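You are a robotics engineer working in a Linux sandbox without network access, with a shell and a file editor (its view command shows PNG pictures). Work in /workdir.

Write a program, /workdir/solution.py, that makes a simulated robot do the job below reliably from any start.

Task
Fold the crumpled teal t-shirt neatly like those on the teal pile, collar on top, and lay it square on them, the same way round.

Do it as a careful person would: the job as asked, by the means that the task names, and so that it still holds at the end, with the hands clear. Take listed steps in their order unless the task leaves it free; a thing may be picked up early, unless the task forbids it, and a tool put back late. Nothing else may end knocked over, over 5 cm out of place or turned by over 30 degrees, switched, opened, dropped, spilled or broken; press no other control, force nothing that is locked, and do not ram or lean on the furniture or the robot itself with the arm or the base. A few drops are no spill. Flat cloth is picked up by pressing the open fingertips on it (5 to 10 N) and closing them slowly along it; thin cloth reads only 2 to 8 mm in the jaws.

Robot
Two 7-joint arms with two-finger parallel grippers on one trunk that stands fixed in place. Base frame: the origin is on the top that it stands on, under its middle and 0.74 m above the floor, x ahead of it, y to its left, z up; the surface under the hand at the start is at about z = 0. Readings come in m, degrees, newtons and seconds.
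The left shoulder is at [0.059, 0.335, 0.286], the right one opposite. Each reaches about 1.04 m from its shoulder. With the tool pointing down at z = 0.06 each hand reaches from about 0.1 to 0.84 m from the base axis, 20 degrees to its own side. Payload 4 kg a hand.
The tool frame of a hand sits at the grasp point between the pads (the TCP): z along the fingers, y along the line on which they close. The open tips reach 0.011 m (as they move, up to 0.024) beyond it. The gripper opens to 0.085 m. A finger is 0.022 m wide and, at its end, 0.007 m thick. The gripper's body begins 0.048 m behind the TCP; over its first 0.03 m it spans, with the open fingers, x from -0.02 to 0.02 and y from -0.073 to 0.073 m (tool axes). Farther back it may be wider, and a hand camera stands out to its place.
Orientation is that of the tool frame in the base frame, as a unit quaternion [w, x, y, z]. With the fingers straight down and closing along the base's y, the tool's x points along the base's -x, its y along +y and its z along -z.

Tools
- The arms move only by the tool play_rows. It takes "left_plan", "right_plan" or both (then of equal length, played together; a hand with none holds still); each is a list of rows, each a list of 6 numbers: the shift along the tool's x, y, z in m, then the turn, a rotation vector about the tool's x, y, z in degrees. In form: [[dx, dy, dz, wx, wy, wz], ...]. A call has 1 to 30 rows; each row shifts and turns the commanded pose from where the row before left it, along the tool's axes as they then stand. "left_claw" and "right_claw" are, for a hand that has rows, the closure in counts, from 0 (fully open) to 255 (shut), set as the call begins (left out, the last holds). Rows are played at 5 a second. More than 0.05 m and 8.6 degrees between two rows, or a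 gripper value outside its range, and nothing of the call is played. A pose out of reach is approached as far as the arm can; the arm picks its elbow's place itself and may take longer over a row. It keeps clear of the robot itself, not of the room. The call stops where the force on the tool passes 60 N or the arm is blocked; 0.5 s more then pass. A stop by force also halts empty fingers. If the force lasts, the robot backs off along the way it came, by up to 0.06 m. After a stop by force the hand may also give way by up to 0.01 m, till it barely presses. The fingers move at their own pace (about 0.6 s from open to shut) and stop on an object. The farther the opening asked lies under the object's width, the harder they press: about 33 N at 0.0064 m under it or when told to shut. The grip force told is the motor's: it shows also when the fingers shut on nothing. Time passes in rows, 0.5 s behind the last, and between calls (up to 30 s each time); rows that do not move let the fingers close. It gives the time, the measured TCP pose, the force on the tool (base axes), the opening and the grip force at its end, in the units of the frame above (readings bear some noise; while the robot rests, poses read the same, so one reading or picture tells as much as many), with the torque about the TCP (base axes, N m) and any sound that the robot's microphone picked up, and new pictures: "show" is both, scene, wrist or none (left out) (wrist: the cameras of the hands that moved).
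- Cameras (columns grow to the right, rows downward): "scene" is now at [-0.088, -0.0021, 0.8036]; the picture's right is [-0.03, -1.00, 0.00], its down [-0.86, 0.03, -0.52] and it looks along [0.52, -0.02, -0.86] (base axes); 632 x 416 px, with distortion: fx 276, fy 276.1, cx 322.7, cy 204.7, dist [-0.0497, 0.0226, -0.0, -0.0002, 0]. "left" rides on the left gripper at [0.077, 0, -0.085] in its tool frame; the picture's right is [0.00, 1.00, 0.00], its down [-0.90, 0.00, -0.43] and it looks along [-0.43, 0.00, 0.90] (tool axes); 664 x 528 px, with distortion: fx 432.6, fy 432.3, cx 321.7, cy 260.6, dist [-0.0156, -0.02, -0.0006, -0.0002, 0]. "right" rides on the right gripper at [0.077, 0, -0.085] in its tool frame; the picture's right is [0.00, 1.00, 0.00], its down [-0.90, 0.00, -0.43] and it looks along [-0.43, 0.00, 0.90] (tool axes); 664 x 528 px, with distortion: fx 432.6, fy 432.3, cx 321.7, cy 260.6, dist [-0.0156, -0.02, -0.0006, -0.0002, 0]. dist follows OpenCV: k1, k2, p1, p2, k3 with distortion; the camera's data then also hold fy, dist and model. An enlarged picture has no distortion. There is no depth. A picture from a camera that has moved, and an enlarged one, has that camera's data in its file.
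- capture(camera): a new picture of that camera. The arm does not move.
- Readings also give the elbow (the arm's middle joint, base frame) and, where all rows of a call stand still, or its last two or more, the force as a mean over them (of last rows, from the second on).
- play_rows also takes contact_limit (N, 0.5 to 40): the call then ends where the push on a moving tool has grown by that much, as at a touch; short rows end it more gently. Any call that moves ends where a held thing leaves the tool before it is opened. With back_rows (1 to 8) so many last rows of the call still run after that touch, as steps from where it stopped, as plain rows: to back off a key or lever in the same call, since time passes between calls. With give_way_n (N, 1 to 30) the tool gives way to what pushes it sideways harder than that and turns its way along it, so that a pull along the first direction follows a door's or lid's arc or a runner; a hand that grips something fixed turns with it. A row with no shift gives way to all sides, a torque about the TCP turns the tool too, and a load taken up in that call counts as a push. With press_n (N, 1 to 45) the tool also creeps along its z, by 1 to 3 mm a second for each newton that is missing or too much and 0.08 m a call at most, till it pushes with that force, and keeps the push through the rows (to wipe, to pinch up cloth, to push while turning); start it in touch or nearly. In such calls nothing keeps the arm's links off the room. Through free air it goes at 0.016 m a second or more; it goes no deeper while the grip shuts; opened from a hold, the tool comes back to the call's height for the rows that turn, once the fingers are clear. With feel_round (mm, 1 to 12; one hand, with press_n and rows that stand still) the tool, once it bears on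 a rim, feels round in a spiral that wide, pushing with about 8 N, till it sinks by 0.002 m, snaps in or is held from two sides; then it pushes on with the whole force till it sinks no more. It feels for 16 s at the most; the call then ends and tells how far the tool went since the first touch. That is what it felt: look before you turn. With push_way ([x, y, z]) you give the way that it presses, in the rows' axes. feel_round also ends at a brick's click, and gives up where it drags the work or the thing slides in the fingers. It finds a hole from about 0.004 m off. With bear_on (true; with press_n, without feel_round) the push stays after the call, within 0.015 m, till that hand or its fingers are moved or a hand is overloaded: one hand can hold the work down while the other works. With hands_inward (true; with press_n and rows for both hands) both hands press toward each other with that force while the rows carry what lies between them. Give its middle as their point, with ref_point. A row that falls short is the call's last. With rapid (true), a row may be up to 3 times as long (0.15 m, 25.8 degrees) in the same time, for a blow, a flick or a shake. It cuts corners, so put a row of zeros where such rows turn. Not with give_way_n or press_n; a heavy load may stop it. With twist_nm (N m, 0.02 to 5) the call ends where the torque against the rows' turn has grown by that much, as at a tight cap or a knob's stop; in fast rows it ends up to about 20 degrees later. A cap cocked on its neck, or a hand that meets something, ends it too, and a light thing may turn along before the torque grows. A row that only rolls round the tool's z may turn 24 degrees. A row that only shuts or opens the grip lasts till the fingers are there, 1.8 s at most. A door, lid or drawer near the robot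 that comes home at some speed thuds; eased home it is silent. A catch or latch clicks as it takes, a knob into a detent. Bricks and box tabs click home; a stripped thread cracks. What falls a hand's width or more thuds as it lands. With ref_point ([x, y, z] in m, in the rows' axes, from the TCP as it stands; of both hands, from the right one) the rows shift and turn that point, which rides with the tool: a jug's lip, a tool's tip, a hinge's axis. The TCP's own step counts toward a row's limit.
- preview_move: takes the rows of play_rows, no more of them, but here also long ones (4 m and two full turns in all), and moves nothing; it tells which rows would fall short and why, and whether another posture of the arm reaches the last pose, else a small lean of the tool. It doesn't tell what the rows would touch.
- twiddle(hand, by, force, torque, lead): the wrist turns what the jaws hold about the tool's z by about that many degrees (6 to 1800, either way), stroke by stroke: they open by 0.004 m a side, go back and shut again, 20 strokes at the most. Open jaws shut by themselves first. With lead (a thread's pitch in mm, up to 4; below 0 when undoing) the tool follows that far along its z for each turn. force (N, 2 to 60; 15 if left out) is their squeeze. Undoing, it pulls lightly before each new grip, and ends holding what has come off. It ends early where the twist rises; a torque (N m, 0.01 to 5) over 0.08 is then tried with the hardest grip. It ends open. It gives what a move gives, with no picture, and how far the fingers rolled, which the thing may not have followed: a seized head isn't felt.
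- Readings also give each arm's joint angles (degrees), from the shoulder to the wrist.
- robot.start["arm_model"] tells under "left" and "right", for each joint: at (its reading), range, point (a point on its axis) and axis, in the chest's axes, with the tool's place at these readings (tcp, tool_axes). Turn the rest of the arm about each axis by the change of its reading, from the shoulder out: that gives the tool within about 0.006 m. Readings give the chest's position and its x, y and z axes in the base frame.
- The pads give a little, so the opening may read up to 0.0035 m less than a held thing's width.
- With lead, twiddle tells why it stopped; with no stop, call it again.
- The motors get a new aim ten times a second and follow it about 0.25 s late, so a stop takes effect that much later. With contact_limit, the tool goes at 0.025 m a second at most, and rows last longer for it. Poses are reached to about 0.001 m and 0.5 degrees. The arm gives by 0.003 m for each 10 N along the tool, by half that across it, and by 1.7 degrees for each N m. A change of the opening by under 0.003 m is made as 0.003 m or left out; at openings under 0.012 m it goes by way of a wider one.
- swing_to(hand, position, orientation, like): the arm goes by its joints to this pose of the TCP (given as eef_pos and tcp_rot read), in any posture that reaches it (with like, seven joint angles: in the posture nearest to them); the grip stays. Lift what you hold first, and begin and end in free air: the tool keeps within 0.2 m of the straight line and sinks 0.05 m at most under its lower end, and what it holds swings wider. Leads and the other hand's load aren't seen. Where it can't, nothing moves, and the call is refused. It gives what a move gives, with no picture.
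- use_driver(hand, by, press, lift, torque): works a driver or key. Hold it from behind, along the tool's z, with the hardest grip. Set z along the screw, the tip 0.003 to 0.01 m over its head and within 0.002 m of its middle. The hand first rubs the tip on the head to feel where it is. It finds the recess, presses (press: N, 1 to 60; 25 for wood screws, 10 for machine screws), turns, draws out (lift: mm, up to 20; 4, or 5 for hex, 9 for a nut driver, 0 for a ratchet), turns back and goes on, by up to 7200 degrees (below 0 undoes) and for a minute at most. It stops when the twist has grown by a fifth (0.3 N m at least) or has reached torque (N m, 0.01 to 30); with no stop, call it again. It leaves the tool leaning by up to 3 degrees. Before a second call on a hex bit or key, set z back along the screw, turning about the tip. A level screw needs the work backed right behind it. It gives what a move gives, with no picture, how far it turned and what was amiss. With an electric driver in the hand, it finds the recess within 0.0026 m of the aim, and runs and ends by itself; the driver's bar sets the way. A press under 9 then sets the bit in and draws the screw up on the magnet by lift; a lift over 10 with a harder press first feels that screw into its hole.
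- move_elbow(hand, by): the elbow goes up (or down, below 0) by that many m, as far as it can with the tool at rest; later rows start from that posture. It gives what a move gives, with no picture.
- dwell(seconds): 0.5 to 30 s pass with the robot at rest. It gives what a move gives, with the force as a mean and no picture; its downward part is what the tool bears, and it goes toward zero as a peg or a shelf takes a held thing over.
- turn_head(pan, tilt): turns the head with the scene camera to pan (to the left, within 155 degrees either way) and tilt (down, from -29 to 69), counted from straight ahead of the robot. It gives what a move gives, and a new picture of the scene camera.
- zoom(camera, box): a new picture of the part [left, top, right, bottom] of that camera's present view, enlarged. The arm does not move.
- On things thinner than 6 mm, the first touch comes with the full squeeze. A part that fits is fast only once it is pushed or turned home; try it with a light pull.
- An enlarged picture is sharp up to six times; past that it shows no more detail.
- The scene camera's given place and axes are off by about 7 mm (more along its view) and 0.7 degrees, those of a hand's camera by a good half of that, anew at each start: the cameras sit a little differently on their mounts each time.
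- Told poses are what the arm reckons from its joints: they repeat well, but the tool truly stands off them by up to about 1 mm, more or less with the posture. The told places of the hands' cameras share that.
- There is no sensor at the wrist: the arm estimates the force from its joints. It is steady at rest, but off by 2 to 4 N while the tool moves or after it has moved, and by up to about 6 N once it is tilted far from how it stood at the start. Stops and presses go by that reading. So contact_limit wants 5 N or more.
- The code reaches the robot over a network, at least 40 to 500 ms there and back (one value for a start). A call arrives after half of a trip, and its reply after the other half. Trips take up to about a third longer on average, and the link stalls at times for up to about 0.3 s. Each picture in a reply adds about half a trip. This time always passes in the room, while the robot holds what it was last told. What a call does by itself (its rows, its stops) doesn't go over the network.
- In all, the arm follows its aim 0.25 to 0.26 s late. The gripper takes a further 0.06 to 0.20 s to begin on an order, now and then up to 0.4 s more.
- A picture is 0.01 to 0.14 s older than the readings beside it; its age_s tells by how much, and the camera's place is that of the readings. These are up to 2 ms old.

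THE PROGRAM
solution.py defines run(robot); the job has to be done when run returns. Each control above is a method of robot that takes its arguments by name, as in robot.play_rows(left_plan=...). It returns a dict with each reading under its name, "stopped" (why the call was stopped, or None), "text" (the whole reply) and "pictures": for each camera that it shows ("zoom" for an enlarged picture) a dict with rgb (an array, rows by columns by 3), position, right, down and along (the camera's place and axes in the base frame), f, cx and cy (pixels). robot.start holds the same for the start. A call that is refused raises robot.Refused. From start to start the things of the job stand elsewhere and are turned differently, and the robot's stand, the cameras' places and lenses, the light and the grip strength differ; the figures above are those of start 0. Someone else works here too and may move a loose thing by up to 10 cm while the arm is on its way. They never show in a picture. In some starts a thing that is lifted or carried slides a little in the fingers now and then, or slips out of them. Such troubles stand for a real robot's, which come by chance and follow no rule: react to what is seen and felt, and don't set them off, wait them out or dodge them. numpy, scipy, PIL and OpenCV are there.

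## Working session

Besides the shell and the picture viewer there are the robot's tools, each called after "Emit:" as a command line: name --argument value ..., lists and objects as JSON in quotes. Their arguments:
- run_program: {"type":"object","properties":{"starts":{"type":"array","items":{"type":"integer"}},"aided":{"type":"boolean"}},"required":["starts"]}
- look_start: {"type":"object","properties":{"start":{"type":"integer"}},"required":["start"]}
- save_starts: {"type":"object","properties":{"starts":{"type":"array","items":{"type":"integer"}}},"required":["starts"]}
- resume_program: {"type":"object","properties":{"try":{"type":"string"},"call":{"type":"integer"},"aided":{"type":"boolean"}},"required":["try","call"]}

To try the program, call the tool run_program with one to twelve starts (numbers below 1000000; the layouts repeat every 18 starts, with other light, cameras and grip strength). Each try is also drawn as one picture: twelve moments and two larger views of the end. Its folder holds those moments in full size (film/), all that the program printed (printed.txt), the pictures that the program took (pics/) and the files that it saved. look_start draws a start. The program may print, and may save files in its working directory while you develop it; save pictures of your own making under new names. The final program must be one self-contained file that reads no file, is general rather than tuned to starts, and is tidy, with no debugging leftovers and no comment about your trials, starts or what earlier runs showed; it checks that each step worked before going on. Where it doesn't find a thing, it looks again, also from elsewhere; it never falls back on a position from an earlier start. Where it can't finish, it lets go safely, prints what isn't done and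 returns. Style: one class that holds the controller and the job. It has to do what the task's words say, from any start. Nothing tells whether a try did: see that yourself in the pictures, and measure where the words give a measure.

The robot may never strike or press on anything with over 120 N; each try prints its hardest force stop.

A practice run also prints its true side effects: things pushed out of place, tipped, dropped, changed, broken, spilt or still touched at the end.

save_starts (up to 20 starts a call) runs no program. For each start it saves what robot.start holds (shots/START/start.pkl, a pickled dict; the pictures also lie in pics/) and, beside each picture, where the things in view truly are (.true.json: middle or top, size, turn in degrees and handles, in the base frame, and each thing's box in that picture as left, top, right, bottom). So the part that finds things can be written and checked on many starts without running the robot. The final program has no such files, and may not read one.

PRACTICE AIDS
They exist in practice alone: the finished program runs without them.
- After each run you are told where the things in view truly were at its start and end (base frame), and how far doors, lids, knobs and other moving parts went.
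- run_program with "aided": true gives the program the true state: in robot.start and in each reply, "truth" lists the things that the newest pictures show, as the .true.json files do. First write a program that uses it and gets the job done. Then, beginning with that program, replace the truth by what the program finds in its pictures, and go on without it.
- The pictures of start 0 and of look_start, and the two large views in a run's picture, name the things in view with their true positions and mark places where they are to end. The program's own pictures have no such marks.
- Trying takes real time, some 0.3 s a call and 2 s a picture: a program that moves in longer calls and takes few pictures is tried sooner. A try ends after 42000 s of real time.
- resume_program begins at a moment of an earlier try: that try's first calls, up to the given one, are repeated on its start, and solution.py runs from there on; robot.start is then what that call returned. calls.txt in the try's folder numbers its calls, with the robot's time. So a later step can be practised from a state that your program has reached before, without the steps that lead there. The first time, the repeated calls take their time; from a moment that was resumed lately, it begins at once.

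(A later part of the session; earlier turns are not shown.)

```bash
cd /workdir; wc -l src/*; cat src/p0_head.py src/p1_vision.py
```

```text
   72 src/p0_head.py
  176 src/p1_vision.py
  183 src/p2_shape.py
  301 src/p3_arm.py
  793 src/p4_class.py
 1525 total
"""Folds a crumpled t-shirt and lays it on the pile of folded ones.

Lengths are in m and angles in degrees, all in the base frame. A hand's pose is the vector
[x, y, z, azimuth, lean_x, lean_y]: the place of the shut fingertips, the side to which the hand's
camera stands out (the fingers close across it) and the lean of the fingers from straight down.
"""
import contextlib
import itertools
from types import SimpleNamespace

import cv2
import numpy as np
from scipy import ndimage, optimize
from scipy.spatial.transform import Rotation

HANDS = ('left', 'right')
SIDE = {'left': 1.0, 'right': -1.0}

# Top views: a row is a step along x and a column a step along y.
CELL = 0.0015
CORNER = np.array([-0.3, -0.96])
SHAPE = (800, 1280)

EDGE_STEP = 0.002

# The robot
TIP = 0.024                     # shut fingertips beyond the TCP
FULL_OPENING = 0.0855
UPPER_ARM, FOREARM, HAND = 0.4208, 0.3143, 0.3335
CHEST = np.array([0, 0, 0.2858])
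SHOULDER = {hand: CHEST + [0.06, 0.33 * SIDE[hand], 0] for hand in HANDS}
ROW_TURN = 8.0

# Balls (x, y, z, radius) that enclose a hand, in its tool axes from the fingertips, and the fixed parts.
HAND_BALLS = np.array([[0, 0, -0.022, 0.02], [0, 0.032, -0.07, 0.03], [0, -0.032, -0.07, 0.03],
                       [0, 0, -0.115, 0.044], [0, 0, -0.17, 0.047], [0, 0, -0.25, 0.047], [0, 0, -HAND, 0.052],
                       [0.086, 0, -0.115, 0.034], [0.056, 0.028, -0.185, 0.026], [0.056, -0.028, -0.185, 0.026]])
TRUNK_BALLS = np.array([[0.06, y, z, radius] for y in (0.33, -0.33)
                        for z, radius in ((0.03, 0.05), (0.09, 0.05), (0.15, 0.05), (0.22, 0.055), (0.286, 0.065))]
                       + [[0, 0, 0.04, 0.048], [0.03, 0, 0.115, 0.036], [-0.09, 0, 0.8, 0.08]]
                       + [[-0.02 - 0.08 * z, 0, z, 0.042] for z in np.arange(0.14, 0.75, 0.08)])

COMFORT = 0.025                 # the margin below which a pose begins to cost
LEAST_MARGINS = (0.0, -0.008)   # the margins that a way is tried with

# How readily a pose gives way: degrees of azimuth, of lean toward the camera's side and of lean across it.
RIGID = 0.01
PINCHING = (18.0, 18.0, 2.0)
CARRYING = (35.0, 30.0, 30.0)
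LANDING = (25.0, 20.0, 20.0)
GRABBING = (45.0, 18.0, 2.0)
DANGLING = (90.0, 40.0, 40.0)
LAYING = [CARRYING] * 7 + [LANDING] * 3
FOLDING = [PINCHING] + [LANDING] * 6 + [CARRYING] * 2
PILING = [(10, 22, 2)] + [(12, 25, 25)] * 2 + [(15, 40, 40)] * 7 + [(10, 35, 25)] * 3 + [(15, 40, 40)] * 2
PARK = {hand: np.array([0.37, 0.35 * SIDE[hand], 0.33, 0, 0, 0]) for hand in HANDS}

# The t-shirt, spread out
SHIRT_LENGTH = 0.435
HEM_WIDTH, CUFF_WIDTH = 0.31, 0.095
LAYER = 0.0009
# Its shoulder's end and its sleeve's tip: how far below the top and how far out from the neck
SHOULDER_END, SLEEVE_TIP = (0.043, 0.135), (0.115, 0.236)
# How far it hangs from one tip, from two tips and from its hem
LINE_DEPTH, SPREAD_DEPTH, HEM_DEPTH = 0.44, 0.31, 0.415

# The job
SIZE_TOLERANCE = 0.021
STICKING_OUT = 0.012
SHRUG = 0.073                   # how far a shoulder is drawn in to uncurl its sleeve
UNREACHABLE = 80.0              # the cost of a place where a step is out of reach
TIME_LIMIT, STEP_LIMIT = 750.0, 45

# ---------------------------------------------------------------- plane geometry

def unit(vector):
    vector = np.asarray(vector, float)
    return vector / np.maximum(np.linalg.norm(vector, axis=-1, keepdims=True), 1e-9)


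def heading(angle):
    """The level unit vector at this angle."""
    return np.stack([np.cos(np.radians(angle)), np.sin(np.radians(angle))], -1)


def bearing(vector):
    vector = np.asarray(vector, float)
    return np.degrees(np.arctan2(vector[..., 1], vector[..., 0]))


def left_of(vector):
    vector = np.asarray(vector, float)
    return np.stack([-vector[..., 1], vector[..., 0]], -1)


def wrapped(angle):
    return (angle + 180.0) % 360.0 - 180.0


def distance(a, b):
    return np.linalg.norm(np.asarray(a, float) - b, axis=-1)


# ---------------------------------------------------------------- cameras

def camera_axes(picture):
    return np.stack([picture['right'], picture['down'], picture['along']], 1)


def remounted(picture, error):
    """The picture with its camera shifted and turned by error, in the camera's own axes."""
    axes = camera_axes(picture)
    right, down, along = (axes @ Rotation.from_rotvec(error[3:]).as_matrix()).T
    return {**picture, 'position': picture['position'] + axes @ error[:3], 'right': right, 'down': down, 'along': along}


def project(picture, points):
    """The pixels (column, row) that show these points; far outside the picture where none does."""
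    local = (np.asarray(points, float) - picture['position']) @ camera_axes(picture)
    x, y = np.moveaxis(local[..., :2] / np.maximum(local[..., 2:], 1e-3), -1, 0)
    k1, k2, p1, p2, k3 = picture.get('dist', np.zeros(5))
    r2 = np.minimum(x * x + y * y, 2.5)
    gain = 1 + r2 * (k1 + r2 * (k2 + r2 * k3))
    column = picture['cx'] + picture['f'] * (x * gain + 2 * p1 * x * y + p2 * (r2 + 2 * x * x))
    row = picture['cy'] + picture.get('fy', picture['f']) * (y * gain + 2 * p2 * x * y + p1 * (r2 + 2 * y * y))
    return np.where((r2 < 2.5)[..., None], np.stack([column, row], -1), -1e4)


def at_height(points, z):
    points = np.asarray(points, float)
    return np.concatenate([points, np.full(points.shape[:-1] + (1,), z)], -1)


def cell_points(cells):
    return CORNER + CELL * np.asarray(cells, float)


def point_cells(points):
    return np.clip(np.rint((np.asarray(points) - CORNER) / CELL).astype(int), 0, np.array(SHAPE) - 1)


def sample(raster, points):
    cells = point_cells(points)
    return raster[cells[..., 0], cells[..., 1]]


def top_view(picture, z=0.0):
    """The picture as if everything in it lay at height z and were seen from above; black where unseen."""
    coarse = np.stack(np.meshgrid(np.arange(1.5, SHAPE[0], 4), np.arange(1.5, SHAPE[1], 4), indexing='ij'), -1)
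    pixels = project(picture, at_height(cell_points(coarse), z)).astype(np.float32)
    return cv2.remap(picture['rgb'], cv2.resize(pixels, SHAPE[::-1]), None, cv2.INTER_LINEAR)


def disc(radius):
    size = 2 * int(round(radius / CELL)) + 1
    return cv2.getStructuringElement(cv2.MORPH_ELLIPSE, (size, size))


def morph(mask, operation, radius):
    return cv2.morphologyEx(mask.astype(np.uint8), operation, disc(radius)) > 0


def hues(image):
    """The logarithms of red over green and of green over blue, and the brightness."""
    smooth = cv2.GaussianBlur(image.astype(np.float32), (0, 0), 0.8) + 3
    red, green, blue = np.moveaxis(smooth, -1, 0)
    return np.log(red / green), np.log(green / blue), green


def wood_mask(image):
    """Where a top view shows the bare table: the prevailing warm colour, paler in glare and deeper in shade."""
    red, yellow, bright = hues(image)
    warm = (red > 0.02) & (red < 0.33) & (yellow > 0.13) & (yellow > red) & (bright > 50)
    if warm.sum() < 1000:
        return warm
    deeper = yellow - np.median(yellow[warm])
    redder = red - np.median(red[warm]) - 0.45 * deeper
    like = (abs(redder) < 0.06) & (deeper > -0.17) & (deeper < 0.35) & (bright > 35)
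    return morph(morph(like, cv2.MORPH_CLOSE, 0.003), cv2.MORPH_OPEN, 0.012)


def floor_mask(image, table):
    """Where a top view shows the floor, which is a good deal redder than the table."""
    red, yellow, bright = hues(image)
    like = (red > np.median(red[table]) + 0.2) & (yellow > 0.1) & (bright > 12)
    return morph(morph(like, cv2.MORPH_CLOSE, 0.009), cv2.MORPH_OPEN, 0.025)


def largest_part(mask):
    labels = ndimage.label(morph(mask, cv2.MORPH_CLOSE, 0.015))[0]
    return ndimage.binary_fill_holes(labels == np.bincount(labels[labels > 0]).argmax())


def depth_in(mask):
    """How far each cell lies inside a mask; below 0 outside."""
    return CELL * (ndimage.distance_transform_edt(mask) - ndimage.distance_transform_edt(~mask))


def wood_grain(picture):
    """The fine pattern of the table in a top view, and where there is any."""
    image = top_view(picture)
    wood = morph(wood_mask(image), cv2.MORPH_ERODE, 0.01)
    shade = np.log(image[..., 1:].sum(-1, dtype=np.float32) + 4)
    return (cv2.GaussianBlur(shade, (0, 0), 1.2) - cv2.GaussianBlur(shade, (0, 0), 5)) * wood, wood


def grain_matches(first, second, half=28, reach=30):
    """Pairs of table points at which two results of wood_grain show the same patch."""
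    pairs, margin = [], half + reach
    for row, column in itertools.product(range(margin, SHAPE[0] - margin, 36), range(margin, SHAPE[1] - margin, 36)):
        patch = np.s_[row - half:row + half + 1, column - half:column + half + 1]
        if second[1][patch].mean() < 0.95 or first[1][patch].mean() < 0.8:
            continue
        window = first[0][row - margin:row + margin + 1, column - margin:column + margin + 1]
        score = cv2.matchTemplate(window, second[0][patch], cv2.TM_CCOEFF_NORMED)
        i, j = np.unravel_index(score.argmax(), score.shape)
        if score[i, j] < 0.6 or min(i, j) == 0 or max(i, j) == 2 * reach:
            continue
        fine = [0.5 * (a - c) / min(a - 2 * b + c, -1e-6) for a, b, c in (score[i - 1:i + 2, j], score[i, j - 1:j + 2])]
        pairs.append([[row + i - reach + fine[0], column + j - reach + fine[1]], [row, column]])
    return cell_points(np.reshape(pairs, (-1, 2, 2)))


def mount_errors(views):
    """How each camera sits on its mount, from the table's grain in (camera name, picture) views."""
    names = ['scene', *HANDS]
    grains = [wood_grain(picture) for _, picture in views]
    links = []
    for a, b in itertools.combinations(range(len(views)), 2):
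        pairs = grain_matches(grains[a], grains[b]) if views[b][0] != 'scene' else []
        if len(pairs) >= 4:
            links.append([(*views[k], at_height(pairs[:, end], 0.0)) for end, k in enumerate((a, b))])
    spread = np.array([[0.006] * 3 + [0.01] * 3] + 2 * [[0.004] * 3 + [0.006] * 3])

    def landing(name, picture, points, errors):
        true = remounted(picture, errors[names.index(name)])
        rays = (points - picture['position']) @ camera_axes(picture) @ camera_axes(true).T
        return (true['position'] - rays * true['position'][2] / rays[:, 2:])[:, :2]

    def misfit(scaled):
        errors = scaled.reshape(3, 6) * spread
        return np.concatenate([0.5 * scaled] + [(landing(*a, errors) - landing(*b, errors)).ravel() / 0.0015 for a, b in links])

    rough = optimize.least_squares(misfit, np.zeros(18), loss='soft_l1').x
    fit = optimize.least_squares(misfit, rough, loss='cauchy')
    agreeing = int((abs(fit.fun[18:]).reshape(-1, 2).max(1) < 1.5).sum())
    return dict(zip(names, fit.x.reshape(3, 6) * spread)), agreeing
```

```bash
cd /workdir; cat src/p2_shape.py src/p3_arm.py
```

```text
# ---------------------------------------------------------------- cloth in a top view

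def print_mask(image):
    """The red of the print on a shirt's front."""
    red, _, bright = hues(image)
    return (red > 0.72) & (image[..., 0] > 110) & (bright > 15)


def shows_print(image):
    """Whether a picture of hanging cloth shows the print, which glare may pale, in the midst of teal."""
    red, yellow, bright = hues(image)
    teal = (red < -0.1) & (yellow > -0.17) & (yellow < 0.3) & (bright > 12)
    inside = ndimage.binary_fill_holes(ndimage.binary_closing(teal, iterations=3))
    return (inside & (red > 0.45) & (red - yellow > 0.35)).sum() > 0.001 * teal.size


def cloth_patches(image, least=0.008):
    """Masks of the teal things in a top view that cover at least that area, the largest first."""
    red, yellow, bright = hues(image)
    teal = morph((red < -0.14) & (yellow > -0.17) & (yellow < 0.3) & (bright > 12), cv2.MORPH_OPEN, 0.0015)
    cloth = teal | (morph(print_mask(image), cv2.MORPH_DILATE, 0.004) & morph(teal, cv2.MORPH_CLOSE, 0.025))
    labels, count = ndimage.label(morph(cloth, cv2.MORPH_CLOSE, 0.003))
    areas = np.bincount(labels.ravel(), minlength=count + 1)[1:] * CELL ** 2
    return [ndimage.binary_fill_holes(labels == k + 1) for k in np.argsort(-areas) if areas[k] > least]


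def outline(mask):
    """The edge of a mask as evenly spaced points, counterclockwise."""
    contour = max(cv2.findContours(mask.astype(np.uint8), cv2.RETR_EXTERNAL, cv2.CHAIN_APPROX_NONE)[0], key=len)
    points = ndimage.gaussian_filter1d(cell_points(contour[:, 0, ::-1]), 1.5, axis=0, mode='wrap')
    if (left_of(points) * np.roll(points, -1, 0)).sum() < 0:
        points = points[::-1]
    closed = np.vstack([points, points[:1]])
    along = np.r_[0, np.cumsum(distance(closed[1:], closed[:-1]))]
    even = np.arange(0, along[-1], EDGE_STEP)
    return np.stack([np.interp(even, along, closed[:, k]) for k in (0, 1)], 1)


def shape_of(mask, image):
    cells = np.argwhere(mask)
    marks = cell_points(np.argwhere(print_mask(image) & mask))
    return SimpleNamespace(mask=mask, image=image, edge=outline(mask), centre=cell_points(cells.mean(0)),
                           area=len(cells) * CELL ** 2, marks=marks, printed=len(marks) * CELL ** 2)


def corners(edge, scale=0.03, least=42.0):
    """The outward corners of an outline, in order: index, point, turn and the way into the cloth."""
    span = int(scale / EDGE_STEP)
    behind, ahead = unit(edge - np.roll(edge, span, 0)), unit(np.roll(edge, -span, 0) - edge)
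    turn = wrapped(bearing(ahead) - bearing(behind))
    peaks = (turn >= ndimage.maximum_filter1d(turn, 2 * span - 1, mode='wrap')) & (turn > least)
    return [SimpleNamespace(index=k, point=edge[k], turn=turn[k], inward=unit(ahead[k] - behind[k]))
            for k in np.flatnonzero(peaks)]


def hems_of(edge):
    """The pairs of corners of an outline that may be those of the hem, the likeliest first."""
    hems, run = [], int(0.09 / EDGE_STEP)
    for first, second in itertools.permutations(corners(edge), 2):
        width = distance(first.point, second.point)
        steps = (second.index - first.index) % len(edge)
        if abs(width - HEM_WIDTH) > 0.04 or steps * EDGE_STEP > 1.25 * width:
            continue
        inward = left_of(unit(second.point - first.point))
        sag = abs((edge[(first.index + np.arange(steps)) % len(edge)] - first.point) @ inward).max()
        sides = edge[np.array([first.index - run, second.index + run]) % len(edge)] - [first.point, second.point]
        skew = abs(wrapped(bearing(sides) - bearing(inward))).max()
        flaws = np.array([sag / 0.025, skew / 35, abs(width - HEM_WIDTH) / 0.04])
        if flaws.max() < 1 and flaws.sum() < 1.7 and np.linalg.norm(sides, axis=1).min() > 0.076:
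            hems.append((flaws.sum(), np.array([first.point, second.point])))
    return [points for _, points in sorted(hems, key=lambda hem: hem[0])]


def straight_run(edge, index, way):
    """How far, and in what direction, an outline goes on straight from an index, forward (1) or back (-1)."""
    points = edge[(index + way * np.arange(3, 100)) % len(edge)]
    steps = points - points[0]
    count = next((n for n in range(8, len(steps)) if abs(steps[:n] @ left_of(unit(steps[n]))).max() > 0.005), -1)
    return distance(points[count], edge[index]), unit(steps[count - 4])


def cuffs_of(edge):
    """The middles of the cuffs that an outline may show, each with the way into its sleeve; the likeliest first."""
    cuffs = []
    for corner in corners(edge, least=60):
        runs = [straight_run(edge, corner.index, way) for way in (1, -1)]
        (width, across), (length, inward) = sorted(runs, key=lambda run: run[0])
        flaws = np.array([abs(width - CUFF_WIDTH) / 0.025, abs(across @ inward) / 0.2, (0.16 - length) / 0.075])
        if flaws.max() < 1:
            cuffs.append((np.maximum(flaws, 0).sum(), corner.point + width / 2 * across, inward))
    return [cuff[1:] for cuff in sorted(cuffs, key=lambda cuff: cuff[0])]


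def tips_of(shape):
    """The corners of a shape, first those that end the largest lobes and lie farthest out."""
    bulk = morph(morph(shape.mask, cv2.MORPH_OPEN, 0.06), cv2.MORPH_DILATE, 0.003)
    lobes = ndimage.label(shape.mask & ~bulk)[0]
    sizes = CELL * np.sqrt(np.r_[0, np.bincount(lobes.ravel())[1:]])
    return sorted(corners(shape.edge, least=25), reverse=True, key=lambda tip: (
        distance(tip.point, shape.centre) + 3 * sizes[sample(lobes, tip.point + 0.003 * tip.inward)]))


def squared_up(shape, angle):
    """A frame for a shape whose long sides run at roughly this angle.

    Its origin is the middle of the near end (the hem or the fold); edge is the outline in that frame.
    """
    ways = bearing(np.roll(shape.edge, -10, 0) - np.roll(shape.edge, 10, 0))
    for spread in (30, 12, 8):
        off = wrapped(2 * (ways - angle)) / 2
        sides = [off[(abs(off) < spread) & (np.sign(heading(ways) @ heading(angle)) == sign)] for sign in (1, -1)]
        angle += np.mean([np.median(side) for side in sides if len(side) > 10] or [0])
    axes = np.array([heading(angle), left_of(heading(angle))])
    edge = shape.edge @ axes.T
    near = np.percentile(edge[:, 0], 8)
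    band = edge[(edge[:, 0] > near + 0.04) & (edge[:, 0] < near + 0.14), 1]
    sides = [np.median(band[sign * (band - band.mean()) > 0]) for sign in (1, -1)]
    middle, width = np.mean(sides), sides[0] - sides[1]
    near = np.median(edge[(abs(edge[:, 1] - middle) < 0.4 * width) & (edge[:, 0] < near + 0.06), 0])
    edge = edge - [near, middle]
    return SimpleNamespace(origin=np.array([near, middle]) @ axes, angle=angle, edge=edge, width=width,
                           length=edge[:, 0].max(), shape=shape)


def profile(frame, way, offsets):
    """How far a frame's outline reaches in a way along one of its axes, at these offsets along the other."""
    near = abs(frame.edge @ np.abs(way)[::-1] - np.asarray(offsets)[..., None]) < EDGE_STEP
    return np.where(near, frame.edge @ way, -1).max(-1)


def flank(frame, side):
    """Points along the left (1) or right (-1) side of a frame's outline: how far along and how far out."""
    along = np.arange(0.004, frame.length - 0.03, EDGE_STEP)
    return along, profile(frame, (0, side), along)


def outermost(frame, way):
    """The point of a frame's outline that lies farthest in this way."""
    return frame.edge[(frame.edge @ way).argmax()]


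def side_grips(frame, side):
    """Where to take a side of a flat shirt, at its hem and at its sleeve: how far along and how far out."""
    along, out = flank(frame, side)
    hem = along[(out > frame.width / 2 - 0.012).argmax()] + 0.011
    out = ndimage.uniform_filter1d(out, 9)
    sleeve = along[np.where(along > 0.2, out + 0.15 * along, -1).argmax()]
    return [(at, np.interp(at, along, out)) for at in (hem, sleeve)]


def neck_in(frame):
    """How far the neck lies to the left in a frame, and by how much the outline there departs from a collar's."""
    across, offsets = np.arange(-0.14, 0.14, EDGE_STEP), np.linspace(-0.064, 0.064, 65)
    collar = np.where(abs(offsets) < 0.05, -0.018 * (1 - (offsets / 0.05) ** 2), -0.4 * (abs(offsets) - 0.05))
    windows = np.lib.stride_tricks.sliding_window_view(profile(frame, (1, 0), across), len(offsets))
    misfit = (windows - collar).std(1)
    return across[misfit.argmin() + len(offsets) // 2], misfit.min()


def box_round(edge):
    """The centre, length, width and lengthwise angle of the smallest rectangle round an outline."""
    points = cv2.boxPoints(cv2.minAreaRect(edge.astype(np.float32))).astype(float)
    short, long = sorted([points[1] - points[0], points[2] - points[1]], key=np.linalg.norm)
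    return points.mean(0), np.linalg.norm(long), np.linalg.norm(short), bearing(long)


def crossing(rays):
    """The point that lies closest to these (origin, point) rays."""
    across = [np.eye(3) - np.outer(unit(point - origin), unit(point - origin)) for origin, point in rays]
    return np.linalg.lstsq(np.vstack(across), np.concatenate([m @ ray[0] for m, ray in zip(across, rays)]), rcond=None)[0]


def ring(centre, radius):
    return centre + radius * heading(np.arange(0, 360, 15))


def filled(points):
    """A mask of the convex area round these points."""
    mask = np.zeros(SHAPE, np.uint8)
    cv2.fillConvexPoly(mask, cv2.convexHull(point_cells(points)[:, ::-1].astype(np.int32)), 1)
    return mask > 0


# ---------------------------------------------------------------- arms

def tool_axes(poses):
    """The tool's x, y and z axes, as columns, for any number of poses."""
    poses = np.asarray(poses, float)
    flat = poses.reshape(-1, 6)
    turn = Rotation.from_rotvec(np.radians(flat[:, 3:4] - 180) * [0, 0, 1])
    lean = Rotation.from_rotvec(at_height(-left_of(np.radians(flat[:, 4:])), 0.0))
    return ((lean * turn).as_matrix() * [-1, 1, -1]).reshape(poses.shape[:-1] + (3, 3))


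def read_pose(reply, hand, near):
    """The measured pose of a hand, with the azimuth that is closest to near."""
    axes = Rotation.from_quat(np.roll(reply[f'{hand}_tcp_rot'], -1)).as_matrix()
    lean = np.degrees(np.arccos(np.clip(-axes[2, 2], -1, 1))) * unit(axes[:2, 2])
    level = tool_axes([0, 0, 0, 0, *lean])
    azimuth = np.degrees(np.arctan2(-axes[:, 0] @ level[:, 1], axes[:, 0] @ level[:, 0]))
    return np.r_[reply[f'{hand}_eef_pos'] + TIP * axes[:, 2], near + wrapped(azimuth - near), lean]


def rows_between(poses):
    """The rows of play_rows that lead through these poses."""
    axes = tool_axes(poses)
    tcp = np.asarray(poses)[:, :3] - TIP * axes[..., 2]
    shifts = np.einsum('nij,ni->nj', axes[:-1], np.diff(tcp, axis=0))
    turns = Rotation.from_matrix(np.einsum('nij,nik->njk', axes[:-1], axes[1:])).as_rotvec(degrees=True)
    return np.hstack([shifts, turns]).tolist()


def gap(first, second):
    """The least free distance between two sets of balls."""
    (a, a_radii), (b, b_radii) = first, second
    squares = (a * a).sum(-1)[..., :, None] + (b * b).sum(-1)[..., None, :] - 2 * a @ np.swapaxes(b, -1, -2)
    return (np.sqrt(np.maximum(squares, 0)) - a_radii[:, None] - b_radii).min((-1, -2))


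def arm_balls(poses, axes, elbow, shoulder, space):
    """The balls round an arm, and their margins (m) to the trunk, the table and the bounds of the free space."""
    wrist = poses[..., :3] - HAND * axes[..., 2]
    links = [wrist + share * (elbow - wrist) for share in (0.25, 0.5, 0.75, 1.0)]
    links += [elbow + share * (shoulder - elbow) for share in (0.25, 0.5, 0.75)]
    hand = poses[..., None, :3] + HAND_BALLS[:, :3] @ np.swapaxes(axes, -1, -2)
    centres = np.concatenate([hand, np.stack(links, -2)], -2)
    radii = np.r_[HAND_BALLS[:, 3], 0.05, 0.05, 0.055, 0.065, 0.055, 0.055, 0.055]
    margins = [gap((centres[..., :-3, :], radii[:-3]), (TRUNK_BALLS[:, :3], TRUNK_BALLS[:, 3])),
               (centres[..., 3:, 2] - radii[3:]).min(-1), (sample(space, centres[..., :2]) - radii).min(-1) - 0.01]
    return (centres, radii), margins


def posture(hand, poses, space):
    """The balls round an arm that comes to these poses from its parking place, and its margins (m) to all limits."""
    poses = np.asarray(poses, float)
    axes, shoulder = tool_axes(poses), SHOULDER[hand]
    wrist = poses[..., :3] - HAND * axes[..., 2]
    reach, way = distance(wrist, shoulder), unit(wrist - shoulder)
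    outward, up = unit(way[..., :2]), unit([0, 0, 1] - way * way[..., 2:])
    span = np.clip(reach, 0.15, 0.73)[..., None]
    foot = (UPPER_ARM ** 2 - FOREARM ** 2 + span ** 2) / (2 * span)
    # The elbow swivels to the side as the hand leans and turns.
    swivel = -np.radians(0.65 * (poses[..., 4:] * left_of(outward)).sum(-1) + 0.14 * bearing(way) + 0.04 * poses[..., 3])
    out = np.cos(swivel)[..., None] * up + np.sin(swivel)[..., None] * at_height(left_of(outward), 0.0)
    elbow = shoulder + foot * way + np.sqrt(UPPER_ARM ** 2 - foot ** 2) * out
    forearm = np.einsum('...i,...ij->...j', unit(wrist - elbow), axes)
    bend = np.degrees(np.arccos(np.clip(forearm[..., 2], -1, 1)))
    twist = poses[..., 3] - bearing(way)
    twist += wrapped(bearing(forearm) - twist)
    swayed = np.min([sample(space, elbow[..., :2] + sway * left_of(outward)) for sway in (0.05, -0.05)], 0)
    balls, margins = arm_balls(poses, axes, elbow, shoulder, space)
    margins += [0.722 - reach, reach - 0.245, 0.002 * (113 - bend), 0.002 * (168 - abs(twist)),
                0.5 * (((elbow - shoulder)[..., :2] * outward).sum(-1) + 0.06), 0.5 * (swayed - 0.06)]
    return balls, np.stack(margins, -1)


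def joint_frames(model, angles):
    """The places and axes of an arm's joints, and its TCP and tool axes, at these joint angles."""
    turn, shift, places, axes = np.eye(3), CHEST, [], []
    turns = Rotation.from_rotvec(np.radians(angles - model['at'])[:, None] * model['axis']).as_matrix()
    for point, axis, own in zip(model['point'], model['axis'], turns):
        places.append(shift + turn @ point)
        axes.append(turn @ axis)
        turn = turn @ own
        shift = places[-1] - turn @ point
    return np.array(places), np.array(axes), shift + turn @ model['tcp'], turn @ np.transpose(model['tool_axes'])


def followed(hand, poses, space, model, angles):
    """Like posture, for an arm that sets out with these joint angles and turns its joints as little as it can."""
    path, elbows, misses, wanted = [], [], [], tool_axes(poses)
    for pose, axes in zip(poses, wanted):
        for _ in range(4):
            places, pivots, tcp, tool = joint_frames(model, angles)
            miss = np.r_[pose[:3] - TIP * axes[:, 2] - tcp, 0.3 * Rotation.from_matrix(axes @ tool.T).as_rotvec()]
            if np.linalg.norm(miss) < 0.001:
                break
            slopes = np.vstack([np.cross(pivots, tcp - places).T, 0.3 * pivots.T])
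            change = slopes.T @ np.linalg.solve(slopes @ slopes.T + 1e-4 * np.eye(6), miss)
            angles = angles + np.degrees(np.clip(change, -0.2, 0.2))
        path.append(angles)
        elbows.append(places[3])
        misses.append(np.linalg.norm(miss))
    path, elbows, (lowest, highest) = np.array(path), np.array(elbows), np.transpose(model['range'])
    balls, margins = arm_balls(poses, wanted, elbows, SHOULDER[hand], space)
    margins += [0.004 * (np.minimum(path - lowest, highest - path).min(1) - 2), 0.006 - np.array(misses)]
    return balls, np.stack(margins, -1)


def uncrossed(poses):
    """How far the hands keep to their own sides: of each other, or one of the line along the other's arm."""
    sides = [poses['left'][..., 1] - poses['right'][..., 1]]
    for hand, other in (HANDS, HANDS[::-1]):
        along, to_other = (poses[name][..., :2] - SHOULDER[hand][:2] for name in (hand, other))
        sides.append(-SIDE[hand] * (left_of(unit(along)) * to_other).sum(-1))
    return np.max(sides, 0)


def hardship(margins):
    return 4 * (np.maximum(1 - margins / COMFORT, 0) ** 2).sum(-1)


def eased(wanted, give, space):
    """Turns and leans the wanted poses of both hands as far as reach and clearance ask for.

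    wanted and give hold an array for each hand. give tells, for each pose, the degrees of azimuth, of lean toward
    the camera's side and of lean across it that cost one point. Returns the poses, their cost and their least margin.
    """
    def varied(hand, change):
        azimuth = wanted[hand][..., 3:4] + change[..., :1]
        side = heading(azimuth[..., 0])
        lean = wanted[hand][..., 4:] + change[..., 1:2] * side + change[..., 2:] * left_of(side)
        return np.concatenate([np.broadcast_to(wanted[hand][..., :3], change.shape), azimuth, lean], -1)

    changes = {hand: np.zeros(give[hand].shape) for hand in HANDS}
    poses = dict(wanted)
    steps = np.vstack([np.zeros(3), np.eye(3), -np.eye(3)]).reshape((7,) + (1,) * (give['left'].ndim - 1) + (3,))
    for size in (12, 12, 12, 8, 6, 3, 3):
        for hand, other in (HANDS, HANDS[::-1]):
            tried = changes[hand] + size * steps
            balls, margins = posture(hand, varied(hand, tried), space)
            apart = gap(balls, posture(other, poses[other], space)[0])[..., None]
            cost = hardship(margins) + hardship(apart) + ((tried / give[hand]) ** 2).sum(-1)
            changes[hand] = np.take_along_axis(tried, cost.argmin(0)[None, ..., None], 0)[0]
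            poses[hand] = varied(hand, changes[hand])
    (left, left_margins), (right, right_margins) = (posture(hand, poses[hand], space) for hand in HANDS)
    margins = np.concatenate([left_margins, right_margins, np.stack([gap(left, right), uncrossed(poses) - 0.03], -1)], -1)
    cost = hardship(margins) + sum(((changes[hand] / give[hand]) ** 2).sum(-1) for hand in HANDS)
    return poses, cost, margins.min(-1)


def plans(choices, give, resting, space, regrip=False, least=-0.006):
    """Feasible plans for these choices, the easiest first.

    A choice is (tracks by hand, extra cost); a hand without a track stays at its resting pose.
    With regrip a hand may take its track with the camera on either side.
    """
    options = []
    for number, (tracks, extra) in enumerate(choices):
        sides = []
        for hand, track in tracks.items():
            twist = track[:, 3] - bearing(track[:, :2] - SHOULDER[hand][:2])
            turns = sorted(np.arange(-720, 721, 180), key=lambda turn: abs(twist + turn).max())[:2] if regrip else [0]
            sides.append([track + [0, 0, 0, turn, 0, 0] for turn in turns])
        options += [(number, dict(zip(tracks, picked)), extra) for picked in itertools.product(*sides)]
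    give = np.asarray(give, float)
    wanted = {hand: np.array([tracks.get(hand, np.tile(resting[hand], (len(give), 1))) for _, tracks, _ in options]) for hand in HANDS}
    gives = {hand: np.array([give if hand in tracks else np.full_like(give, RIGID) for _, tracks, _ in options]) for hand in HANDS}
    poses, cost, margin = eased(wanted, gives, space)
    found = []
    for k, (number, tracks, extra) in enumerate(options):
        turning = sum(abs(poses[hand][k, 0, 3] - resting[hand][3]) + abs(poses[hand][k, -1, 3]) for hand in tracks)
        if margin[k].min() > least:
            found.append(SimpleNamespace(tracks={hand: poses[hand][k] for hand in tracks}, choice=number,
                                         cost=cost[k].mean() + 0.3 * cost[k].max() + extra + turning / 900))
    return sorted(found, key=lambda plan: plan.cost)


def awkwardness(hand, poses, space):
    """A quick guess at how hard it is for a hand to bring its fingertips to these places."""
    points, z = poses[..., :2], poses[..., 2]
    radius = distance(points, SHOULDER[hand][:2])
    excess = [(0.28 - radius) / 0.06, (radius - 0.7 + 0.1 * z) / 0.05, (0.17 - distance(points, [0.01, 0])) / 0.03,
              (0.17 - distance(points, SHOULDER[hand][:2] * [1, -1])) / 0.03, (0.1 - points[..., 0]) / 0.05,
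              (0.13 - sample(space, points)) / 0.03]
    return (np.maximum(excess, 0) ** 2).sum(0)


# ---------------------------------------------------------------- tracks
# A track is the row of poses that one hand goes through. Most are laid out in a frame of the cloth, whose first
# axis runs from the held edge toward the cloth that trails it (from hem to collar), and then placed on the table.

def spot(points, origin, angle):
    """Points of a frame at this origin and angle, in the base frame."""
    points = np.asarray(points, float)
    return origin + points[..., :1] * heading(angle) + points[..., 1:] * left_of(heading(angle))


def placed(tracks, origin, angle):
    """Tracks of a frame at this origin and angle, in the base frame."""
    tracks = np.asarray(tracks, float)
    return np.concatenate([spot(tracks[..., :2], origin, angle), tracks[..., 2:4] + [0, angle], spot(tracks[..., 4:], 0, angle)], -1)


def either_way(tracks):
    """The ways to give one or two tracks to the hands."""
    return [dict(zip(hands, tracks)) for hands in itertools.permutations(HANDS, len(tracks))]


def fold_choices(tracks, origin, angle):
    """The choices for folding along tracks of a frame: by either hand, and at a cost with less lean."""
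    tracks = placed(tracks, origin, angle)
    return [(way, cost) for share, cost in ((1, 0), (0.3, 3)) for way in either_way(tracks * [1, 1, 1, 1, share, share])]


def in_rows(start, ways, step):
    """The poses, one a row, that lead each hand from its start through its poses in ways."""
    legs = np.array([[start[hand], *way] for hand, way in ways.items()], float)
    rows = [legs[:, :0]]
    for begin, end in zip(legs.swapaxes(0, 1)[:-1], legs.swapaxes(0, 1)[1:]):
        lean = distance(end[:, 4:], begin[:, 4:])
        shift = distance(end[:, :3], begin[:, :3]) + TIP * np.radians(lean)
        turn = np.hypot(abs(end - begin)[:, 3] + 0.4 * lean, lean)
        count = int(np.ceil(max(shift.max() / step, turn.max() / ROW_TURN, 1) - 1e-6))
        rows.append(np.linspace(begin, end, count + 1, axis=1)[:, 1:])
    return dict(zip(ways, np.concatenate(rows, 1)))


def withdrawn(track):
    """The track with two more poses, which take the opened fingers out of the cloth and above it."""
    back = np.array(track[-1], float)
    back[:3] += [0, 0, 0.005] - 0.035 * tool_axes(back)[:, 2]
    return np.vstack([track, back, back * [1, 1, 1, 1, 0.4, 0.4] + [0, 0, 0.07, 0, 0, 0]])


def lay_track(depth, offset, lean):
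    """Lays hanging cloth down by drawing it over the table, to the frame's origin."""
    way = [(depth + 0.02, depth + 0.035, 0), (depth, depth, 0), (depth - 0.12, depth - 0.08, 0),
           (depth / 2 - 0.03, depth / 2, 0.3), (0.06, 0.08, 0.8), (0, 0.012, 1)]
    return withdrawn([[along, offset, z, 0, share * lean, 0] for along, z, share in way])


def fold_track(start, end, closing, lean, rise, low):
    """Carries the cloth at start over the fold line that lies about halfway to end."""
    start, end = np.asarray(start, float), np.asarray(end, float)
    back, height = unit(start - end), rise * distance(start, end) / 2
    way = [(0, 0, 0), (0.05, 0.2, 0), (0.25, 0.72, 0.1), (0.5, 1, 0.4), (0.75, 0.7, 0.8), (0.95, 0.2, 1), (1, 0, 1)]
    return withdrawn([[*(start + share * (end - start)), low + up * height, closing + 90, *(leaning * lean * back)]
                      for share, up, leaning in way])


def shrug_tracks(tops):
    """Tracks that lift the shoulders of a flat shirt, at these points of its top edge, and lay them in toward the neck."""
    tracks = np.array([fold_track((along - 0.012, out), (along - 0.014, out - np.sign(out) * SHRUG), 0, 0, 1.8, 0.012)
                       for along, out in tops])
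    tracks[:, 1:6, 0] -= 0.25 * (tracks[:, 1:6, 2] - 0.012)
    return tracks


def pull_tracks(tips, length, neck):
    """Tracks that draw the sleeves of a shrugged shirt out again, by these tips."""
    tracks = []
    for along, out in tips:
        side = np.sign(out)
        reach, inset = min(side * (out - neck) + SHRUG, SLEEVE_TIP[1]), np.array([-0.005, -0.014 * side])
        end = [length - SLEEVE_TIP[0], neck + side * (reach - 0.01)]
        tracks.append(fold_track(inset + [along, out], inset + end, 90, 20, 0.6, 0.008))
    return np.array(tracks)


def side_by_side(middle, span):
    return {hand: middle + [0, SIDE[hand] * span / 2] for hand in HANDS}


def swing_tracks(start, end, heights):
    """Tracks that carry the line between the hands from the poses start to the places end, turning them with it."""
    lines = [poses['left'][:2] - poses['right'][:2] for poses in (start, end)]
    middles = [(poses['left'][:2] + poses['right'][:2]) / 2 for poses in (start, end)]
    turn, share = wrapped(bearing(lines[1]) - bearing(lines[0])), np.linspace(0, 1, len(heights))[:, None]
    spans = np.linalg.norm(lines, axis=1)
    line = heading(bearing(lines[0]) + turn * share[:, 0]) * (spans[0] + share * (spans[1] - spans[0]))
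    middle = middles[0] + share * (middles[1] - middles[0])
    return {hand: np.hstack([middle + SIDE[hand] * line / 2, np.c_[heights], start[hand][3] + turn * share, 0 * line])
            for hand in HANDS}


def reaching_across(hand, track):
    """The track with the hand leaning round the front of the other arm where it reaches over to that arm's side."""
    track, beyond = np.array(track), -SIDE[hand] * track[:, 1] - 0.15
    track[:, 4] += np.clip(beyond / 0.1, 0, 1) * np.minimum(120 * (track[:, 0] - 0.32) - track[:, 4], 0)
    track[:, 5] -= SIDE[hand] * 115 * np.maximum(beyond, 0)
    return track


def orbit(hand, start, end, count):
    """Poses from start to end, both left out, that go round the hand's shoulder."""
    ends = np.array([start, end], float)
    arms = ends[:, :2] - SHOULDER[hand][:2]
    ends[:, 0], ends[:, 1] = np.linalg.norm(arms, axis=1), bearing(arms)
    poses = np.linspace(*ends, count + 2)[1:-1]
    poses[:, :2] = SHOULDER[hand][:2] + np.maximum(poses[:, :1], 0.24) * heading(poses[:, 1])
    return poses
```

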